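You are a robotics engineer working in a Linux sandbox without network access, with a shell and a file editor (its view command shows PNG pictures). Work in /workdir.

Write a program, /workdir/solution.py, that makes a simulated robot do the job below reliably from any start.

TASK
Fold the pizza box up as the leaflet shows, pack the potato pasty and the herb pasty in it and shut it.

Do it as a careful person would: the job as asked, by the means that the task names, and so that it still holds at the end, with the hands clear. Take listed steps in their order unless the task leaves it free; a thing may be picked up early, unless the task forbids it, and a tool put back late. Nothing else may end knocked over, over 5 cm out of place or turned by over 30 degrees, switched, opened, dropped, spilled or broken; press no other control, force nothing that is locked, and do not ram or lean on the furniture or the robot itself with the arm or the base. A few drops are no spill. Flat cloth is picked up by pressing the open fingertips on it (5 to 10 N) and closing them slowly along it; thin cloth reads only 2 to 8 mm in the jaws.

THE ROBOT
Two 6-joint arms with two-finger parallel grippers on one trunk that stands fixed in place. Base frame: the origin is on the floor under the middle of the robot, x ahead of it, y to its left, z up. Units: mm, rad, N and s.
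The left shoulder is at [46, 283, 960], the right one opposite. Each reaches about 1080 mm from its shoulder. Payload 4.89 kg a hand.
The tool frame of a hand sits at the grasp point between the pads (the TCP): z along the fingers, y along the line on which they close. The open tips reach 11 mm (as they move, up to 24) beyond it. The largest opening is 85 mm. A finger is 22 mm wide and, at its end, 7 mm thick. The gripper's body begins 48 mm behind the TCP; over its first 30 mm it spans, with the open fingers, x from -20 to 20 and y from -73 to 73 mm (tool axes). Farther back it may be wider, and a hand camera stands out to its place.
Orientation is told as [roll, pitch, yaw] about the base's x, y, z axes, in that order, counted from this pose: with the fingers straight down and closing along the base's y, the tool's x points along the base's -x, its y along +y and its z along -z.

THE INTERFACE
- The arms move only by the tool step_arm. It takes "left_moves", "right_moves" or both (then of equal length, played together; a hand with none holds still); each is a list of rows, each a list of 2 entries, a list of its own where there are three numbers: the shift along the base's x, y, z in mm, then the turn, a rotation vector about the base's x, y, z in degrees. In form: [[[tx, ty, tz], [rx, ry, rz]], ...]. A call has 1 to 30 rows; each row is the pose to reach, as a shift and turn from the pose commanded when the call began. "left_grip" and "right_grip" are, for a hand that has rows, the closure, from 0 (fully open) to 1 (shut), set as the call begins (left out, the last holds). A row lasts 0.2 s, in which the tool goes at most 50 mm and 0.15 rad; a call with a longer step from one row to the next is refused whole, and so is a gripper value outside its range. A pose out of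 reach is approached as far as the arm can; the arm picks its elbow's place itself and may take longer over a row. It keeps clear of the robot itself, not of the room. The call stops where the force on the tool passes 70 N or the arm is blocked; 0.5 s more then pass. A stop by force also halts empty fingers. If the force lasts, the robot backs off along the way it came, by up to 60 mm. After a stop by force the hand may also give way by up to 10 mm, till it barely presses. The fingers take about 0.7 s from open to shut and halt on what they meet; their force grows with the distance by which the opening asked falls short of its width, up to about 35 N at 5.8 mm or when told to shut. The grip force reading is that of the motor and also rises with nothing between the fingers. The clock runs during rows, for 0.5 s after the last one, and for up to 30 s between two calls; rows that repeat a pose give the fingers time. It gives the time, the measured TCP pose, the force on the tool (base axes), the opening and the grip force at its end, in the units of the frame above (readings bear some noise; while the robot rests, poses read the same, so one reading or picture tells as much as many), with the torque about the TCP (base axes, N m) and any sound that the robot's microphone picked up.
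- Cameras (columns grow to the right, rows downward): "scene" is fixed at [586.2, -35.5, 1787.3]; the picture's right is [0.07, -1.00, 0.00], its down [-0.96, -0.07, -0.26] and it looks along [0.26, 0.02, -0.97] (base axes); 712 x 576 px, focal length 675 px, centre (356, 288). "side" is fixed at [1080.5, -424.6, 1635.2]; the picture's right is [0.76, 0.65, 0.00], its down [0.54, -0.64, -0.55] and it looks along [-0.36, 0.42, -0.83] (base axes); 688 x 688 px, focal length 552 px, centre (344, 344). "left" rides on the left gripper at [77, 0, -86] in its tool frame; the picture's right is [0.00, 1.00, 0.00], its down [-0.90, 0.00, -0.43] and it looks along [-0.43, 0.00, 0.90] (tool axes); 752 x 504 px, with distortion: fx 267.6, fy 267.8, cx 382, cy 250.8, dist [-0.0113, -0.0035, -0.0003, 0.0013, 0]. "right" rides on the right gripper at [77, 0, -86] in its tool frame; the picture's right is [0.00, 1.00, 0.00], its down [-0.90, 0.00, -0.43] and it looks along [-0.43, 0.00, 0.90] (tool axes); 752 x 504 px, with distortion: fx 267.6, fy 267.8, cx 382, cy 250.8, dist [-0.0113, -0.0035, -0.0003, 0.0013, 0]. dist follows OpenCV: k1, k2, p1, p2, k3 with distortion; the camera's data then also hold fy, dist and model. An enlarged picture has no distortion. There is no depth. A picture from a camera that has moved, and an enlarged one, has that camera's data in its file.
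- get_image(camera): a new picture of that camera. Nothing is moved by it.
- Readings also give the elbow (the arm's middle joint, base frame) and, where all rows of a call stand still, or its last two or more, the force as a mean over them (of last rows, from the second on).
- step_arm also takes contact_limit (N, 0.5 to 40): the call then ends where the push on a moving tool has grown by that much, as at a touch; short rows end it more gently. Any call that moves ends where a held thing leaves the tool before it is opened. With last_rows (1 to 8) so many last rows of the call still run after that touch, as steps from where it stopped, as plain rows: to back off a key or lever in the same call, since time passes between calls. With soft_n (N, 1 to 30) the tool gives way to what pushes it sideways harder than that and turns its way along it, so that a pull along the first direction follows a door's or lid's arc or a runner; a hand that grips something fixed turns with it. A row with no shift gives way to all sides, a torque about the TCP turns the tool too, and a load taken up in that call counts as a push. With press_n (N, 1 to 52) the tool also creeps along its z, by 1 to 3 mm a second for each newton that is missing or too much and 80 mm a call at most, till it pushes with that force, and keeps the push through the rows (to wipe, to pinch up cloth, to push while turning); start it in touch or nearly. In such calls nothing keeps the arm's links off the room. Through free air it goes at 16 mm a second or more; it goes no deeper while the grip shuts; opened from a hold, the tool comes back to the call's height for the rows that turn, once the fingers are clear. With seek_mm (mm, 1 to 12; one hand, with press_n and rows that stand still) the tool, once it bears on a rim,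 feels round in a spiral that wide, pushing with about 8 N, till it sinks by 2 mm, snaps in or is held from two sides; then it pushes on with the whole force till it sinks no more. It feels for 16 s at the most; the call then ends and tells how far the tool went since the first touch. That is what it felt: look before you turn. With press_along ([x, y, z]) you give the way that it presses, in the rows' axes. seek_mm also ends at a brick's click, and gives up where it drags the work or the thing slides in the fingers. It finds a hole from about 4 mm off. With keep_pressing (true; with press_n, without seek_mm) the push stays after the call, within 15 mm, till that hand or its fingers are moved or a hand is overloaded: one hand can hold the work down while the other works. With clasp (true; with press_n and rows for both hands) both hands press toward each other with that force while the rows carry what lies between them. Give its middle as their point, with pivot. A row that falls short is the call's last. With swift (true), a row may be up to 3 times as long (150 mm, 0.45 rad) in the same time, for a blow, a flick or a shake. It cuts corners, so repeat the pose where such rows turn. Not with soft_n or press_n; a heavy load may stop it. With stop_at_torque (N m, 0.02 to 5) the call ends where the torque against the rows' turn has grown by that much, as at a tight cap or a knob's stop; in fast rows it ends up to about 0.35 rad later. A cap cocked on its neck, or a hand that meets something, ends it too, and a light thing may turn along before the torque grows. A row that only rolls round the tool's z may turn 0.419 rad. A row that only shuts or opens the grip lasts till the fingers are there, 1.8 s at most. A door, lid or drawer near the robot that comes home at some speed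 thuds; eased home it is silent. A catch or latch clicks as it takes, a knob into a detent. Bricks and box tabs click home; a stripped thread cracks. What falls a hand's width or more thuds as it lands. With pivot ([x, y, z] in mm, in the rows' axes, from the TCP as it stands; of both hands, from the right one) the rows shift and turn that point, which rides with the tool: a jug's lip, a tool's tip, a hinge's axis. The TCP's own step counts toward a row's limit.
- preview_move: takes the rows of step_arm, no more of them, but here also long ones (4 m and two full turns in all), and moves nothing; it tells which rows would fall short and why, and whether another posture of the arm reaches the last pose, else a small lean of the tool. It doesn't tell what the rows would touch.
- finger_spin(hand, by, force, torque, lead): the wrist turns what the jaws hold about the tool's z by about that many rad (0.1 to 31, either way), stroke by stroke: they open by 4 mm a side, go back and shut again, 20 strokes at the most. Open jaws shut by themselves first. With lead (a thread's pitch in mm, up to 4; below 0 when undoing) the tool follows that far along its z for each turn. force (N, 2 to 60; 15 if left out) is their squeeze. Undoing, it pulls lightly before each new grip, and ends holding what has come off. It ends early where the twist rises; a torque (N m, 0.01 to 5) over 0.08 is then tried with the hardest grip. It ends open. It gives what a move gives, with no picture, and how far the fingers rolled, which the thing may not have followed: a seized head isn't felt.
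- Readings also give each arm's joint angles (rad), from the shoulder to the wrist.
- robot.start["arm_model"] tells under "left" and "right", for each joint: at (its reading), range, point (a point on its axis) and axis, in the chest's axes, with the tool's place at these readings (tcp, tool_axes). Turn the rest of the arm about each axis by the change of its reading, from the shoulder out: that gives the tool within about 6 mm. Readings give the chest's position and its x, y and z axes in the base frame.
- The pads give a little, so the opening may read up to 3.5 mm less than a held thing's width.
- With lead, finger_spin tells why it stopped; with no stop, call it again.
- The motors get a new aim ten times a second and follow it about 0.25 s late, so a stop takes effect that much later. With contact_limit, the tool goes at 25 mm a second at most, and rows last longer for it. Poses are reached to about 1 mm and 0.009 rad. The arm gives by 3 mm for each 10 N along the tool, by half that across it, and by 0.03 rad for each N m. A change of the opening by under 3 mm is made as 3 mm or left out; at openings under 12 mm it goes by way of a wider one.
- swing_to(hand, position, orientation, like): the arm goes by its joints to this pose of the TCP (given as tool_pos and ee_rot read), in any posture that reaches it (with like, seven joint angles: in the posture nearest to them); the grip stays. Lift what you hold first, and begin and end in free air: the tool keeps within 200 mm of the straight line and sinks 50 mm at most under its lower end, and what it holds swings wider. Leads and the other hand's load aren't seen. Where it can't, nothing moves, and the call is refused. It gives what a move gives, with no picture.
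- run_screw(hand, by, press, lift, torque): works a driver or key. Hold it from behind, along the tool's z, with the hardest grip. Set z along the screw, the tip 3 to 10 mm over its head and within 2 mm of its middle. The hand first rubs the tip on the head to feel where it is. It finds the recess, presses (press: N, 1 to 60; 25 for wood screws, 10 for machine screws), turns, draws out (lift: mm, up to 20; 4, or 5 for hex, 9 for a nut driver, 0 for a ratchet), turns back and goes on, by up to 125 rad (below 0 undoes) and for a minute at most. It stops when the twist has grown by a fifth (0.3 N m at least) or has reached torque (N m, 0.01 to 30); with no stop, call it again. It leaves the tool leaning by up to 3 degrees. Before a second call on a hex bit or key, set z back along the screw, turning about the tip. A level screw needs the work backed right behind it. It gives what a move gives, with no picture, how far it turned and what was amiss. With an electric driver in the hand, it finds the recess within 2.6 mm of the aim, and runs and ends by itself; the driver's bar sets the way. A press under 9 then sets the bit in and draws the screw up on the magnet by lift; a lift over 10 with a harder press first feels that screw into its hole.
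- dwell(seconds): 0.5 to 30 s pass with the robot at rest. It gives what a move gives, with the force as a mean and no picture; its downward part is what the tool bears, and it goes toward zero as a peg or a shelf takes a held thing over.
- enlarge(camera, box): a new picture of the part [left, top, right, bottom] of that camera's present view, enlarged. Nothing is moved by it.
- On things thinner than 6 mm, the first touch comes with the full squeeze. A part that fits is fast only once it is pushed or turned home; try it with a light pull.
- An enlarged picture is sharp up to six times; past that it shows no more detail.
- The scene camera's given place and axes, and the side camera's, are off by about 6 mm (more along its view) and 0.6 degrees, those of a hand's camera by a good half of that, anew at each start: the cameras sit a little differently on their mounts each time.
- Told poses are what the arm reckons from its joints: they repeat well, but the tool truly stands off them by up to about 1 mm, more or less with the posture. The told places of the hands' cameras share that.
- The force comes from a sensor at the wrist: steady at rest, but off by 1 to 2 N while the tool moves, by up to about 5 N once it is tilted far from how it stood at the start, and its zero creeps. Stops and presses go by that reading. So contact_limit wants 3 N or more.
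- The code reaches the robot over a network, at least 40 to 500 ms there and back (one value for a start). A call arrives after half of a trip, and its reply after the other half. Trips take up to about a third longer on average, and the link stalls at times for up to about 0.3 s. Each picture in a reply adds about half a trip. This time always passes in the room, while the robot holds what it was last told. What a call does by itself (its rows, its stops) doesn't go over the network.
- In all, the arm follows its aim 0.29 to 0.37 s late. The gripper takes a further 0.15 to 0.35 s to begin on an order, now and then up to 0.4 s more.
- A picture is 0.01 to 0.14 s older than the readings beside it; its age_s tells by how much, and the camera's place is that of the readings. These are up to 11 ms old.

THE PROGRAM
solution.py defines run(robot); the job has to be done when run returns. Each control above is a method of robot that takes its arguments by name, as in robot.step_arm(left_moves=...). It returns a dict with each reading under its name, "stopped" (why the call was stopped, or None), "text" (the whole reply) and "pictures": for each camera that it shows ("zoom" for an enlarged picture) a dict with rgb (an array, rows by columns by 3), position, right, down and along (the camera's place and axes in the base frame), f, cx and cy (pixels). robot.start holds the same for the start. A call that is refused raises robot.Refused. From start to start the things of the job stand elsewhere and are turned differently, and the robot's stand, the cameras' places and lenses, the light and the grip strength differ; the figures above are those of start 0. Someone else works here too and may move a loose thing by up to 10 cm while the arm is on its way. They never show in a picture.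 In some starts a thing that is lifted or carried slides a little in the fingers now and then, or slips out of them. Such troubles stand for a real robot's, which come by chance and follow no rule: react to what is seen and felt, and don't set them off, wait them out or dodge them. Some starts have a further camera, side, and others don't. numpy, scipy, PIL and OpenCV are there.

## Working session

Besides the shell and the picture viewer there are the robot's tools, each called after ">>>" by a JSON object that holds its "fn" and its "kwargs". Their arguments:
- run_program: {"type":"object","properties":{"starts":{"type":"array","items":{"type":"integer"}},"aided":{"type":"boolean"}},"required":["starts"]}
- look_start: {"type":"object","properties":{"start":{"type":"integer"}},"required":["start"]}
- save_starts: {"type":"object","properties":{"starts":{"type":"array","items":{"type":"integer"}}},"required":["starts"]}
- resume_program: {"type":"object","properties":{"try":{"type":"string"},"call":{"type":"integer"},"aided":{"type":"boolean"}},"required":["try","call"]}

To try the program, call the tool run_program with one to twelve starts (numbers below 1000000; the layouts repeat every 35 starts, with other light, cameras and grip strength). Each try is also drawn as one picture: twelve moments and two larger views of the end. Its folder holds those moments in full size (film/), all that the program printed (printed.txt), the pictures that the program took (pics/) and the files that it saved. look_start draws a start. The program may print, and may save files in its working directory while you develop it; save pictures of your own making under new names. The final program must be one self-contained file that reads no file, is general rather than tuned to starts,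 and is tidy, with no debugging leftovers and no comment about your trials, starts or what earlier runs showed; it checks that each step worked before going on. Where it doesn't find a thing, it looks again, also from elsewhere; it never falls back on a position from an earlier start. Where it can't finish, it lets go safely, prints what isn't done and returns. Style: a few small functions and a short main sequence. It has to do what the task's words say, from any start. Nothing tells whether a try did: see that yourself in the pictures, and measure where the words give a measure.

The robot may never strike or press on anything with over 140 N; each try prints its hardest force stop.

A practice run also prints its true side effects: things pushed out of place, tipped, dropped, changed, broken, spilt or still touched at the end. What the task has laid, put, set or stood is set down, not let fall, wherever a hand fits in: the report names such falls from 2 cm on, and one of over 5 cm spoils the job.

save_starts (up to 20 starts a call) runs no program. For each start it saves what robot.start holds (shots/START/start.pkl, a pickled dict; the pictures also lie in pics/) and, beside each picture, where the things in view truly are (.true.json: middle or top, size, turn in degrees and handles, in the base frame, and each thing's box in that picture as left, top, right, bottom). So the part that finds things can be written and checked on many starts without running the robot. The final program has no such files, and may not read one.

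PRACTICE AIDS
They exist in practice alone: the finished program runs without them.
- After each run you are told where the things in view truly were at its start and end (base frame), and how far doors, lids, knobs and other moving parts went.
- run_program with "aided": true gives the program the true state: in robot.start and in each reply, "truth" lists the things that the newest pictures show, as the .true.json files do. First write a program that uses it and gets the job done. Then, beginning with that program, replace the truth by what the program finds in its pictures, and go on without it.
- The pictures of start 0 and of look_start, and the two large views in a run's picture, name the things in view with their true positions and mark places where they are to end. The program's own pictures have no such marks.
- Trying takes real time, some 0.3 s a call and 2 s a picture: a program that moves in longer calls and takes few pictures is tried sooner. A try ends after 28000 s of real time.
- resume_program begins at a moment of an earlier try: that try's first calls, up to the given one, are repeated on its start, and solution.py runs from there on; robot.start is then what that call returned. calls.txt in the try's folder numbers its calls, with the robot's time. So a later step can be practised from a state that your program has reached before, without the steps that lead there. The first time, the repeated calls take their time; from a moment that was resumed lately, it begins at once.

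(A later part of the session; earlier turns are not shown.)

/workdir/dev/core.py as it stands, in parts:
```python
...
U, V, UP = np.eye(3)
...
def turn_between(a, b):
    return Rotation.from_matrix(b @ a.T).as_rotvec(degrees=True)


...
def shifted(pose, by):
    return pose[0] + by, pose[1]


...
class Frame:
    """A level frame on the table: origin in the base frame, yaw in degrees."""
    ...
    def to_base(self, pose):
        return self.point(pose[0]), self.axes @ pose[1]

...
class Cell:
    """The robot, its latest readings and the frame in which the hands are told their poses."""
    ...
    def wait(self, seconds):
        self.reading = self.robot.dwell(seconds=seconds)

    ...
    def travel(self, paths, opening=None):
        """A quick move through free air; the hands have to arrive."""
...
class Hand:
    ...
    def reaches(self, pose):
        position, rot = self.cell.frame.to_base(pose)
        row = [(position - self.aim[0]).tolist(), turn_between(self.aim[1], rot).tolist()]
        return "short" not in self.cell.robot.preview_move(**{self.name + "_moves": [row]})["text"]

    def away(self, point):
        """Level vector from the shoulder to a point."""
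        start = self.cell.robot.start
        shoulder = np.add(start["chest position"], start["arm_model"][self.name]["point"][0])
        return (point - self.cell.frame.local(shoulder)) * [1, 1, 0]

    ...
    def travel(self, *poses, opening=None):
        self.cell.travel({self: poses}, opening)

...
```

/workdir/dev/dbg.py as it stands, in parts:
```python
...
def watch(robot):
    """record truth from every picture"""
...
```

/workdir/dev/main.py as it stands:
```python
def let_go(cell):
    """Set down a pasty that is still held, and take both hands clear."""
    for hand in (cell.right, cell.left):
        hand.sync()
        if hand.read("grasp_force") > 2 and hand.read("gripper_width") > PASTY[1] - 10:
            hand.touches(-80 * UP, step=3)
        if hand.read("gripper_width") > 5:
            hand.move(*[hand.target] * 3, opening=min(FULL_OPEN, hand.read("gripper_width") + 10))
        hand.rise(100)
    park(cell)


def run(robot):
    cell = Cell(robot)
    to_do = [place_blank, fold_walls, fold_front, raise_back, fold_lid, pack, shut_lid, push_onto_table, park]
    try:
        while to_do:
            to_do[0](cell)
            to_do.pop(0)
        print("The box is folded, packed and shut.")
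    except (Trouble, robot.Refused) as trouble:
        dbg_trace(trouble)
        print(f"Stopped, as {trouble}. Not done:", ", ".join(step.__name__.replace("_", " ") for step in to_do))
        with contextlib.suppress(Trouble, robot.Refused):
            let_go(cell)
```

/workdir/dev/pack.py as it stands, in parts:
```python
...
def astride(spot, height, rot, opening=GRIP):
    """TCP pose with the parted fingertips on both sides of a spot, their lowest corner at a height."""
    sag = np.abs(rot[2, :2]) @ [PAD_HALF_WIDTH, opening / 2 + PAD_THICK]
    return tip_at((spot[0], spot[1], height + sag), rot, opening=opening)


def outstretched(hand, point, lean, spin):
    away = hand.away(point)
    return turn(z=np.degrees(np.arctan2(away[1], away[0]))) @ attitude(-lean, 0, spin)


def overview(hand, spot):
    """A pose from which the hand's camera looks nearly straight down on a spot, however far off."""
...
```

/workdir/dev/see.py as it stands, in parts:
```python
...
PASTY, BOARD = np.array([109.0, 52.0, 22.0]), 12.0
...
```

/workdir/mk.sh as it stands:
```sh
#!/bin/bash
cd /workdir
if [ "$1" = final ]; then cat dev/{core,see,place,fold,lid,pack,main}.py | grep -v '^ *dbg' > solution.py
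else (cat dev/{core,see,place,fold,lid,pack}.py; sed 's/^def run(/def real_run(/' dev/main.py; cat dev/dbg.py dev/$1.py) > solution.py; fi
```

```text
truly, parts that move: pizza box left back ear turns from 90 (shut) to 0 (open) degrees: 0 at the start, -0.8 to 162.3 on the way, 91.7 at the end; pizza box left side turns from 90 (shut) to 0 (open) degrees: -0 at the start, -0 to 134.6 on the way, 89.5 at the end; pizza box left lid wing turns from 90 (shut) to 0 (open) degrees: 0 at the start, 0 to 97.9 on the way, 87.8 at the end; pizza box back wall turns from 90 (shut) to 0 (open) degrees: -0 at the start, -0.1 to 90.5 on the way, 90.5 at the end; pizza box left front ear turns from 90 (shut) to 0 (open) degrees: -0 at the start, -0.8 to 161.5 on the way, 89.6 at the end; pizza box lid turns from 90 (shut) to 0 (open) degrees: 0 at the start, -1 to 89.9 on the way, 89.9 at the end; pizza box inner wall turns from 90 (shut) to 0 (open) degrees: 0 at the start, 0 to 117.2 on the way, 86 at the end; pizza box wall top turns from 90 (shut) to 0 (open) degrees: -0 at the start, -0 to 95 on the way, 93.2 at the end
 [2 1 2] -1
503s see  [ 159 -321] -79 (h err [ -2 -12   0] 0) [ 255 -293] -69 (p err [ -5 -11   0] 1)
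506s see  [ 152 -320] -78 (h err [ 1 -5  0] 1) [ 249 -291] -68 (p err [-1 -6  0] 2)
509s see  [ 152 -321] -78 (h err [ 0 -5  0] 1) [ 249 -290] -66 (p err [ 0 -7  0] 4)
515s felt: e=[-0.3  0.5  0. ] F=[-0.   0.6  0.2] w=76.4  12.2
519s probed: e=[-0.4  0.5  0.1] F=[-0.1  0.5 -1.1] w=56.4  0.2
521s gripped: e=[ 0.   0.4 -0.1] F=[-0.1  0.5 -1.6] w=51.6  51.0 0.6
  525s EXTRA None stopped in row 3 (right hand): the held thing left the tool; the commanded pose is now the measured one
527s gripped: e=[-0.4  0.2 -0.2] F=[ 0.3  0.4 -0.5] w=50.4  49.9 0.1
531s gripped: e=[ 0.1 -0.   0.1] F=[-0.4  0.2 -0.4] w=49.2  48.7 1.7
534s gripped: e=[-0.2 -0.1 -0. ] F=[-0.2  0.7  0.3] w=48.4  47.5 4.2
541s see  [ 2 17] -2 (h err [-3 -6  0] 0)
547s set: e=[0. 0. 0.] F=[0.1 0.5 0.3] w=48.4  None [-2.4 12.1 26.1] 3.8
552s see  [-3 17] -2 (h err [ 1 -5  0] 0)
564s see  [ 9 48] -6 (h err [-12   0  -9] 0) [ 255 -293] -69 (p err [ -5 -11   0] 1)
568s see  [ 247 -291] -70 (p err [ 0 -4  0] -0)
572s see  [ 247 -292] -70 (p err [-1 -3  0] 0)
578s felt: e=[ 0.5 -0.2  0. ] F=[-0.3  0.3  0.6] w=76.0  12.6
582s probed: e=[1.  0.4 0.2] F=[-0.2 -0.5 -0.9] w=56.0  0.2
584s gripped: e=[0.8 0.4 0.4] F=[-0.1 -0.5 -1.2] w=52.0  51.0 2.1
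588s gripped: e=[ 0.8 -0.3 -0. ] F=[-0.2  0.2 -0.5] w=52.0  50.3 3.4
594s see  [-7 -1] -22 (p err [ 11 -10   0] -21)
600s set: e=[0. 0. 0.] F=[ 0.4  0.3 -1.1] w=51.6  None [  8.2 -14.1  26.3] 3.5
606s see  [-3 57] -4 (h err [ 0 -5  0] 1) [ 7 -9] -1 (p err [ 0 -4  0] -0)
625s swung: e=[-0.2  0.2  0.4] F=[-0.8  0.5  1.4] w=50.0 box [-3  1  1] 0 Rs=91 B=90 lid=30 [ 1.8 -1.1 19.2]
630s beside: e=[-0.6  0.4  0.6] F=[-0.3 -0.7  0.3] w=0.0 box [-3 -1  1] -1 [-0.9  0.1  2. ]
633s wings in: e=[ 1.1 -0.1  0.2] F=[ 5.6 -0.3  1.8] w=50.8 box [ 0 -5  2] -1 lid=27 Lw=96 Rw=98 [ 5.6 -0.3  1.8] [-6.4  0.2 -0.6]
637s lowered: e=[0.6 0.2 0.2] F=[ 4.3 -0.   2.6] w=51.2 box [ 2 -6  2] -2 lid=54 Lw=98 Rw=100 [ 4.3 -0.   2.6] [-5.6 -1.9  1.5]
640s wings free: e=[-0.2 -0.3 -0.8] F=[-1.2 -0.2  1.1] w=50.0 box [ 3 -6  1] -2 Lw=87 Rw=89 [-1.2 -0.2  1.1] [ 0.5 -0.2 -0.1]
644s down: e=[-0.2 -0.7 -0. ] F=[ 0.3 -1.   3.9] w=50.0 box [ 3 -6  1] -2 lid=87
655s pressed: e=[-0.1 -0.3  1.4] F=[-0.1 -0.5  2.1] w=0.0 box [ 3 -6  1] -2 lid=90
662s LID: e=[-0.   0.2  0. ] F=[0.1 0.7 0.4] w=0.0  0.9
671s pushed: e=[0. 0. 0.] F=[-0.4  0.9 -0.6] w=0.0 box [51 -7  1] -3
The box is folded, packed and shut.

start 17: the program ran to its end; ended at 536 s after 324 calls; force stops 0; side effects: none; picture: runs/037_start17/film.png
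truly, at the start (base frame, mm): pizza box middle [803.0, 240.0, 741.0], turned 9.0 degrees; potato pasty middle [735.0, -180.0, 763.0], turned -33.0 degrees; pizza box inside top [802.0, 242.0, 743.0], turned 9.0 degrees; herb pasty middle [796.0, -101.0, 763.0], turned -42.0 degrees; pizza box left back ear middle [681.0, 334.0, 741.0], turned to 0.0 degrees (shut 90.0, open 0.0); pizza box left lid wing middle [675.0, 444.0, 741.0], turned to 0.0 degrees (shut 90.0, open 0.0); pizza box left side middle [698.0, 224.0, 741.0], turned to 0.0 degrees (shut 90.0, open 0.0); pizza box back wall middle [786.0, 350.0, 741.0], turned to -0.0 degrees (shut 90.0, open 0.0); pizza box lid middle [770.0, 455.0, 741.0], turned to 0.0 degrees (shut 90.0, open 0.0); pizza box lid flap middle [755.0, 555.0, 741.0], turned to 0.0 degrees (shut 90.0, open 0.0); pizza box right back ear middle [891.0, 365.0, 741.0], turned to 0.0 degrees (shut 90.0, open 0.0); pizza box left front ear middle [715.0, 113.0, 741.0], turned to -0.0 degrees (shut 90.0, open 0.0); pizza box right lid wing middle [864.0, 472.0, 741.0], turned to 0.0 degrees (shut 90.0, open 0.0); pizza box right side middle [908.0, 256.0, 741.0], turned to 0.0 degrees (shut 90.0, open 0.0); pizza box front wall middle [819.0, 130.0, 741.0], turned to -0.0 degrees (shut 90.0, open 0.0); cooling board middle [765.0, -140.0, 746.0], turned -38.0 degrees
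truly, at the end (base frame, mm): pizza box middle [684.0, 90.0, 741.0], turned -4.0 degrees; pizza box inside top [685.0, 92.0, 743.0], turned -4.0 degrees; pizza box back wall middle [690.0, 176.0, 766.0], turned to 90.5 degrees (shut 90.0, open 0.0); cooling board middle [765.0, -140.0, 746.0], turned -38.0 degrees; pizza box left lid wing middle [607.0, 96.0, 771.0], turned to 87.8 degrees (shut 90.0, open 0.0); pizza box left side middle [603.0, 95.0, 766.0], turned to 89.6 degrees (shut 90.0, open 0.0)
truly, parts that move: pizza box left back ear turns from 90 (shut) to 0 (open) degrees: 0 at the start, -2 to 161 on the way, 90 at the end; pizza box left lid wing turns from 90 (shut) to 0 (open) degrees: 0 at the start, 0 to 101.8 on the way, 87.8 at the end; pizza box left side turns from 90 (shut) to 0 (open) degrees: 0 at the start, 0 to 135.3 on the way, 89.6 at the end; pizza box back wall turns from 90 (shut) to 0 (open) degrees: -0 at the start, -0.1 to 90.5 on the way, 90.5 at the end; pizza box lid turns from 90 (shut) to 0 (open) degrees: 0 at the start, -1 to 89.5 on the way, 89.5 at the end; pizza box lid flap turns from 90 (shut) to 0 (open) degrees: 0 at the start, 0 to 168 on the way, 98 at the end; pizza box right back ear turns from 90 (shut) to 0 (open) degrees: 0 at the start, -5 to 157.2 on the way, 90 at the end; pizza box left front ear turns from 90 (shut) to 0 (open) degrees: -0 at the start, -2 to 157.6 on the way, 89.6 at the end
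lt29 flap=34 True
386s held: e=[0.2 0.  0.9] F=[ 0.8 -0.2  1.8] w=0.0 box [ 1 12 44] 0 tilt29 flap=168
389s PANEL: e=[-0.3 -0.3 -0.1] F=[ 0.4 -0.6 -1.3] w=0.0 box [ 1 12 44] 0 tilt29 flap=98 3.1
392s lid folded: e=[0. 0. 0.] F=[ 1.3 -0.9  0.4] w=0.0 box [1 0 1] 0 B=32
404s steady: e=[ 1.2  0.  -2.1] F=[ 1.8  0.4 11.4] w=0.0 box [0 0 2] 0
406s see  [  86 -282] -33 (p err [10 10  0] 0) [ 147 -204] -41 (h err [ 8 12  0] 1)
408s see  [  99 -281] -33 (p err [0 2 0] 0) [ 160 -196] -37 (h err [ 3 -2  0] 5)
410s see  [  98 -281] -33 (p err [0 2 0] 0) [ 159 -194] -33 (h err [ 5 -4  0] 9)
415s felt: e=[-0.1 -0.2  0. ] F=[ 0.7 -0.9  1.3] w=76.3  11.7
418s probed: e=[-0.9 -0.3  0.2] F=[ 0.5 -0.9 -0.5] w=56.4  0.1
419s gripped: e=[ 0.1  0.1 -0. ] F=[ 0.3 -1.2 -0.5] w=52.1  51.0 1.2
423s gripped: e=[-0.4  0.1 -0.3] F=[ 0.6 -1.2 -0.5] w=51.6  50.4 3.4
428s see  [ 1 10] 2 (p err [-2  2  2] 1)
433s set: e=[0. 0. 0.] F=[ 0.3 -1.  -0.7] w=51.6  None [-2.8 12.1 24.9] 3.3
437s see  [-1 11] 1 (p err [0 2 0] 0)
448s see  [-17  42] 5 (p err [15  7 -9] 1) [ 147 -204] -42 (h err [ 8 13  0] 0)
450s see  [ 161 -203] -41 (h err [-2  2  0] 1)
452s see  [ 161 -203] -42 (h err [-2  2  0] 0)
458s felt: e=[0.1 0.1 0. ] F=[ 1.8 -1.   0.9] w=76.1  11.7
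461s probed: e=[-0.4  0.1  0.4] F=[ 1.3 -0.9  0.1] w=55.9  0.2
462s gripped: e=[-0.5  0.3  0.8] F=[ 1.  -0.8  1. ] w=51.1  51.0 0.9
466s gripped: e=[-0.1  0.6  0.2] F=[ 0.3 -0.2  1. ] w=50.4  49.4 3.6
471s see 
476s set: e=[0. 0. 0.] F=[ 1.1 -1.  -0.7] w=50.4  None [  0.3 -13.9  25.6] 2.7
480s see  [-3 52] 6 (p err [0 0 0] 1) [  0 -15] 1 (h err [-1  2  0] -0)
496s swung: e=[-0.4 -0.1  0.8] F=[-0.2  0.4 -0.3] w=49.7 box [-3  0  1] 1 Rs=92 B=90 lid=30 [ 1.2 -1.1 19.8]
500s beside: e=[ 0.1 -0.2  0.8] F=[ 0.5 -1.2  0.6] w=0.0 box [-4 -1  1] 0 [-0.3 -0.1  0.4]
502s wings in: e=[2.  0.5 1. ] F=[ 6.7 -0.4  0.5] w=50.4 box [-1 -6  2] -1 lid=27 Lw=101 Rw=95 [ 6.7 -0.4  0.5] [-6.8 -1.2  0.6]
506s lowered: e=[1.3 0.8 1.5] F=[6.3 0.3 0.8] w=50.4 box [ 0 -6  2] -2 lid=53 Rw=98 [6.3 0.3 0.8] [-5.6 -2.6  3.1]
507s wings free: e=[ 0.2 -0.2  0.5] F=[-0.2 -1.2  0.1] w=49.7 box [ 3 -7  1] -2 Lw=87 Rw=88 [-0.2 -1.2  0.1] [ 1.2 -0.5 -0.4]
510s down: e=[0.1 0.2 1.3] F=[-0.4 -1.   2.7] w=49.9 box [ 3 -7  1] -2 Rs=90 lid=86
519s pressed: e=[ 0.4 -0.8  1.6] F=[ 0.7 -0.6  2.2] w=0.0 box [ 3 -7  1] -2 lid=89
525s LID: e=[ 0.5 -0.   0. ] F=[ 0.8 -0.8  0. ] w=0.0  1.2
533s pushed: e=[0. 0. 0.] F=[-0.1 -0.4  0. ] w=0.0 box [50 -9  1] -4
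The box is folded, packed and shut.
```

```bash
cd /workdir; for s in 7 10 4 15 9 12 3 17; do f=runs/037_start$s/printed.txt; echo "== $s mid: $(grep ' mid:' $f | awk '{print $NF}' | xargs) ear: $(grep ' EAR:' $f | awk '{print $NF}' | xargs) panel: $(grep ' PANEL:' $f | awk '{print $NF}' | xargs) prise: $(grep ' prised:' $f | awk '{print substr($NF,1,1)}' | xargs) eased: $(grep ' eased:' $f | awk '{print $NF}' | xargs) drags $(grep -c dragged $f) front $(grep ' FRONT:' $f | sed 's/.*\[/[/') back $(grep ' BACK:' $f | sed 's/.*\[/[/') astray $(grep -c astray $f)"; done; grep -A12 "^50[0-9]s.*see" runs/037_start15/printed.txt | head -14 | cut -c1-170; sed -n '/^49[0-9]s/,/^515s/p' runs/037_start15/printed.txt | cut -c1-170 | tail -9; grep -B3 -A1 "^526s" runs/037_start4/printed.txt | cut -c1-150; grep -n "preview" runs/037_start10/calls.txt | tail -5 | cut -c1-400
```

```text
== 7 mid: 1.0 1.6 1.0 1.0 ear: 0.6 1.1 0.8 1.1 panel: 5.9 6.1 4.1 4.2 2.3 prise: T T T eased: 2 drags 2 front [-0.1 -3.  -0.5] back [-4.4  1.4 -4. ] astray 0
== 10 mid: 1.0 1.0 1.0 0.4 ear: 1.0 1.5 0.2 1.2 panel: 5.2 7.4 4.4 4.7 3.1 prise: T T T eased: 2 drags 2 front [ 1.4 -2.5 -0.1] back [-5.7  1.9 -3. ] astray 2
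== 4 mid: 1.0 1.4 0.8 1.1 ear: 1.3 1.1 0.6 1.1 panel: 6.3 5.1 3.4 3.9 3.0 prise: T T T eased: 2 drags 3 front [-0.3 -2.6 -1.1] back [-7.7  4.  -7.3] astray 0
== 15 mid: 1.0 1.1 1.4 1.2 ear: 0.2 1.2 0.7 0.1 panel: 6.6 5.0 4.7 3.3 2.8 prise: T T T eased: 2 drags 3 front [ 0.2 -2.1 -0.1] back [-6.8  2.8 -5.6] astray 0
== 9 mid: 1.2 1.6 1.3 -0.1 ear: 0.8 0.3 1.7 0.6 panel: 4.7 6.4 4.1 4.5 2.4 prise: T T T eased: 2 drags 2 front [ 1.1 -2.2  1.2] back [ 0.7  1.9 -0.1] astray 0
== 12 mid: 1.5 1.7 1.1 1.3 ear: 1.0 0.7 1.1 0.5 panel: 5.8 6.2 4.8 3.9 2.7 prise: T T T eased: 2 drags 3 front [ 0.4 -2.1 -0.6] back [ 0.3  1.8 -0.1] astray 0
== 3 mid: 1.5 1.2 0.6 1.3 ear: 0.5 1.2 0.3 1.2 panel: 5.2 6.2 5.0 2.9 3.5 prise: T T T eased: 0 0 2 drags 2 front [ 0.4 -2.   0.5] back [-5.9  1.3 -4.3] astray 0
== 17 mid: 0.6 1.3 1.3 0.6 ear: 0.7 0.7 -0.0 0.0 panel: 5.4 6.2 4.5 3.6 3.1 prise: T T T eased: 2 drags 2 front [ 0.8 -1.7  0.5] back [-6.3  3.3 -5.5] astray 0
494s see  [ 221 -152] -70 (h err [2 1 0] -0)
496s see  [ 222 -153] -70 (h err [1 1 0] 0)
501s felt: e=[-0.1  0.1  0. ] F=[-0.3 -0.2  0.6] w=76.0  11.0
504s probed: e=[0.1 0.1 0. ] F=[-0.2  0.  -0.2] w=56.0  0.0
505s gripped: e=[-0.   0.1  0. ] F=[-0.1  0.1  0.3] w=51.2  51.0 0.6
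509s gripped: e=[-0.3 -0.  -0.4] F=[-0.3  0.1 -0.1] w=50.4  49.5 1.9
512s gripped: e=[-0.3  0.3  0.4] F=[-0.5 -0.2  1.7] w=49.6  48.7 3.8
  515s EXTRA None stopped in row 6 (right hand): the held thing left the tool; the commanded pose is now the measured one
515s set: e=[0. 0. 0.] F=[-0.  -0.4  0.1] w=48.0  stopped in row 6 (right hand): the held thing left the tool; the commanded pose is now the measured one [ 105.  -175.6  
517s probed: e=[-0.3  0.4  0.3] F=[ 0.1 -0.  -0.3] w=56.4  0.0
519s gripped: e=[-0.5  0.3 -0.4] F=[ 0.   0.  -0.2] w=51.2  51.0 0.1
522s gripped: e=[-0.2  1.2  0.2] F=[-0.4  0.3  0.3] w=50.0  49.5 1.9
526s gripped: e=[-0.3  0.5  0.4] F=[-0.3  1.2  1.6] w=50.0  48.3 3.7
  528s EXTRA None stopped in row 4 (right hand): the held thing left the tool; the commanded pose is now the measured one
304:304 525.0 s preview_move
305:305 525.5 s preview_move
306:306 525.8 s preview_move
307:307 526.2 s preview_move
308:308 526.5 s preview_move
```

```bash
cd /workdir && grep -B6 -A3 "eased" runs/037_start3/printed.txt | cut -c1-170 | head -14; grep -B1 "eased" runs/037_start{7,10,4,15,9,12,17}/printed.txt | grep -v "^--" | cut -c10-170; cat > dev/t11.py <<'EOF'
def main(robot):
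    cell=Cell(watch(robot)); cell.frame=Frame((680.6,100.8,740)); hand=cell.right
    p=Frame((402,-328,23),52)
    hand.travel(overview(hand,p.origin),opening=76)
    across = p.axes[:, 1] * np.sign(p.axes[:, 1] @ hand.away(p.origin))
    behind = p.origin * [1, 1, 0] + 56 * across + (BOARD + 3) * UP
    print(np.linalg.norm(hand.away(behind)))
    def text(pose):
        position, rot = cell.frame.to_base(pose)
        return robot.preview_move(right_moves=[[(position - hand.aim[0]).tolist(), turn_between(hand.aim[1], rot).tolist()]])['text']
    for lean in (40,58):
        print(lean,text(shifted(astride(behind, behind[2], outstretched(hand, behind, lean, -160), 0),6*across+35*UP))[:330])
    w=hand.away(behind); r0=np.linalg.norm(w); w/=r0
    for spin in (-160,-90,0):
      for lean in (35,45,55,65):
        lo,hi=950,1150
        for _ in range(5):
            m=(lo+hi)/2; b=behind+(m-r0)*w
            if hand.reaches(astride(b,50,outstretched(hand,b,lean,spin),0)): lo=m
            else: hi=m
        print((spin,lean,lo),end=' ')
    for k in range(6): cell.wait(0.5); print(cell.reading['right_mean force'],end='')
EOF
./mk.sh t11
```

```text
272s push: e=[0.1 3.1 3.6] F=[1.5 3.5 5.4] w=0.0 box [1 1 1] -1 T=72 I=73
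281s pushed: e=[ 0.   0.5 -0.2] F=[ 0.2  0.6 -0.4] w=0.0 box [1 1 1] -1 F=52 T=42 I=41
288s lead: e=[-0.4 -0.2  1.3] F=[ 0.1 -3.6  2.8] w=48.8 box [1 1 1] -1 F=85 T=53 I=49 [-0.7 -1.  12.7]
  295s EXTRA None stopped in row 1 (right hand): the held thing left the tool; the commanded pose is now the measured one
  297s EXTRA None stopped in row 1 (right hand): the held thing left the tool; the commanded pose is now the measured one
304s shut: e=[-0.1 -0.2  2. ] F=[-0.2  4.8  5.1] w=9.2 box [1 0 1] -1 Lfe=90 Rfe=90 Lbe=92 Rbe=89 F=90 T=62 I=117 42.7
319s eased: e=[ 0.3 -0.8  1.2] F=[-0.4  1.5  1.3] w=16.0 box [ 2 -1  2] -1 F=89 T=73 I=100 [-10.9  -3.2  49.2] 0
322s eased: e=[ 0.7 -1.4  0.9] F=[-2.1 -0.5  0.9] w=9.2 box [ 2 -1  2] -1 Ls=89 Rs=89 T=75 I=105 [-12.4  -1.2  51.7] 0
  325s EXTRA click, click None
325s eased: e=[ 0.4 -1.3  0.7] F=[0.4 0.  0.6] w=20.0 box [ 2 -1  2] -1 Ls=90 Rs=90 T=95 I=86 [-11.3   1.   49.7] 2
332s front done: e=[0.8 0.4 0.5] F=[0.3 0.4 0.4] w=50.0 box [ 2 -1  2] -1 T=93
350s slid: e=[ 0.6  3.9 -1.7] F=[-8.   3.2 44.6] w=0.0 box [2 1 1] 0
362s held: e=[-1.2  0.3 -0.7] F=[-5.3  1.5 -3.5] w=0.0 box [4 0 1] -1 B=89 lid=5 Lw=5
start7/printed.txt-  287s EXTRA click, click None
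start7/printed.txt:287s eased: e=[ 1.2 -0.1  1.7] F=[-0.3  0.6 -0.2] w=16.3 box [0 1 2] -1 T=95 I=85 [-12.2   0.9  51.7] 2
start10/printed.txt-  293s EXTRA click, click None
start10/printed.txt:293s eased: e=[0.6 0.  2.8] F=[ 0.   0.4 -0.2] w=16.3 box [1 0 2] 0 T=95 I=86 [-11.9   0.9  50.3] 2
start4/printed.txt-  295s EXTRA click, click None
start4/printed.txt:295s eased: e=[ 1.  -0.3 -0.1] F=[0.1 0.8 0.6] w=16.0 box [-3  0  2] 1 Ls=90 Rs=90 T=95 I=85 [-13.7   1.1  50.8] 2
start15/printed.txt-  272s EXTRA click, click None
start15/printed.txt:275s eased: e=[-0.1  0.6  3.9] F=[-0.5 -0.6  0.4] w=15.6 box [-1  0  2] 1 Ls=90 Rs=90 T=95 I=86 [-11.1   0.4  49.3] 2
start9/printed.txt-  287s EXTRA click, click None
start9/printed.txt:290s eased: e=[0.4 0.9 3.1] F=[ 0.5 -0.2 -0.8] w=15.7 box [-3  0  2] 0 Lbe=92 T=95 I=86 [-11.4   0.2  49.6] 2
start12/printed.txt-  303s EXTRA click, click None
start12/printed.txt:307s eased: e=[ 0.7 -0.   0.9] F=[-0.3 -1.5  0.1] w=16.4 box [-3 -1  2] 0 Ls=90 T=95 I=86 [-11.3   1.   50.5] 2
start17/printed.txt-  258s EXTRA click, click None
start17/printed.txt:258s eased: e=[ 0.1 -0.8  1.6] F=[ 0.9 -0.8 -0.1] w=16.1 box [ 0 -1  2] 1 Ls=90 Rs=90 Rbe=89 T=95 I=85 [-13.2   2.1  52.5] 2
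```

>>> {"fn": "run_program", "kwargs": {"starts": [10], "aided": true}}

```text
start 10: the program ran to its end; ended at 32 s after 69 calls; force stops 0; side effects: none; picture: runs/038_start10/film.png
truly, at the start (base frame, mm): pizza box middle [793.0, 204.0, 741.0], turned 4.0 degrees; potato pasty middle [997.0, -175.0, 763.0], turned -118.0 degrees; pizza box inside top [793.0, 206.0, 743.0], turned 4.0 degrees; herb pasty middle [1081.0, -229.0, 763.0], turned -127.0 degrees; pizza box left side middle [687.0, 197.0, 741.0], turned to 0.0 degrees (shut 90.0, open 0.0); pizza box left back ear middle [680.0, 308.0, 741.0], turned to 0.0 degrees (shut 90.0, open 0.0); pizza box left front ear middle [695.0, 85.0, 741.0], turned to -0.0 degrees (shut 90.0, open 0.0); pizza box left lid wing middle [682.0, 418.0, 741.0], turned to 0.0 degrees (shut 90.0, open 0.0); pizza box back wall middle [786.0, 315.0, 741.0], turned to -0.0 degrees (shut 90.0, open 0.0); pizza box front wall middle [801.0, 93.0, 741.0], turned to -0.0 degrees (shut 90.0, open 0.0); pizza box lid middle [778.0, 421.0, 741.0], turned to 0.0 degrees (shut 90.0, open 0.0); pizza box wall top middle [803.0, 65.0, 741.0], turned to -0.0 degrees (shut 90.0, open 0.0); pizza box inner wall middle [805.0, 38.0, 741.0], turned to 0.0 degrees (shut 90.0, open 0.0); pizza box right side middle [899.0, 212.0, 741.0], turned to 0.0 degrees (shut 90.0, open 0.0); pizza box right back ear middle [891.0, 322.0, 741.0], turned to 0.0 degrees (shut 90.0, open 0.0); pizza box lid flap middle [772.0, 522.0, 741.0], turned to 0.0 degrees (shut 90.0, open 0.0)
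truly, at the end (base frame, mm): pizza box middle [793.0, 204.0, 741.0], turned 4.0 degrees; potato pasty middle [997.0, -175.0, 763.0], turned -118.0 degrees; pizza box inside top [793.0, 206.0, 743.0], turned 4.0 degrees; herb pasty middle [1081.0, -229.0, 763.0], turned -127.0 degrees; cooling board middle [1039.0, -202.0, 746.0], turned -123.0 degrees; pizza box left side middle [687.0, 197.0, 741.0], turned to 0.0 degrees (shut 90.0, open 0.0); pizza box left back ear middle [680.0, 308.0, 741.0], turned to 0.0 degrees (shut 90.0, open 0.0); pizza box left front ear middle [695.0, 85.0, 741.0], turned to -0.0 degrees (shut 90.0, open 0.0); pizza box left lid wing middle [682.0, 418.0, 741.0], turned to 0.0 degrees (shut 90.0, open 0.0); pizza box back wall middle [786.0, 315.0, 741.0], turned to -0.0 degrees (shut 90.0, open 0.0); pizza box front wall middle [801.0, 93.0, 741.0], turned to -0.0 degrees (shut 90.0, open 0.0); pizza box lid middle [778.0, 421.0, 741.0], turned to 0.0 degrees (shut 90.0, open 0.0); pizza box wall top middle [803.0, 65.0, 741.0], turned to -0.0 degrees (shut 90.0, open 0.0); pizza box inner wall middle [805.0, 38.0, 741.0], turned to 0.0 degrees (shut 90.0, open 0.0); pizza box right front ear middle [907.0, 99.0, 741.0], turned to -0.0 degrees (shut 90.0, open 0.0); pizza box right side middle [899.0, 212.0, 741.0], turned to 0.0 degrees (shut 90.0, open 0.0)
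truly, parts that move: pizza box left side turns from 90 (shut) to 0 (open) degrees: 0 at the start, 0 to 0 on the way, 0 at the end; pizza box left back ear turns from 90 (shut) to 0 (open) degrees: 0 at the start, 0 to 0 on the way, 0 at the end; pizza box left front ear turns from 90 (shut) to 0 (open) degrees: -0 at the start, -0 to -0 on the way, -0 at the end; pizza box left lid wing turns from 90 (shut) to 0 (open) degrees: 0 at the start, 0 to 0 on the way, 0 at the end; pizza box back wall turns from 90 (shut) to 0 (open) degrees: -0 at the start, -0 to -0 on the way, -0 at the end; pizza box front wall turns from 90 (shut) to 0 (open) degrees: -0 at the start, -0 to -0 on the way, -0 at the end; pizza box lid turns from 90 (shut) to 0 (open) degrees: 0 at the start, 0 to 0 on the way, 0 at the end; pizza box wall top turns from 90 (shut) to 0 (open) degrees: -0 at the start, -0 to -0 on the way, -0 at the end
1078.399005469874
40 right hand would fall short: row 1 (row 1: joint 3 at its end (1 is at the shoulder); short by 12.0 mm and 0.105 rad; no clear posture reaches the last pose from here)
58 every row is in reach
(-160, 35, 1062.5) (-160, 45, 1087.5) (-160, 55, 1100.0) (-160, 65, 1100.0) (-90, 35, 1062.5) (-90, 45, 1087.5) (-90, 55, 1100.0) (-90, 65, 1100.0) (0, 35, 1062.5) (0, 45, 1087.5) (0, 55, 1100.0) (0, 65, 1100.0) [0.27, 0.08, -0.52][0.26, 0.07, -0.52][0.27, 0.08, -0.53][0.3, 0.07, -0.52][0.3, 0.05, -0.54][0.33, 0.08, -0.55]
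```

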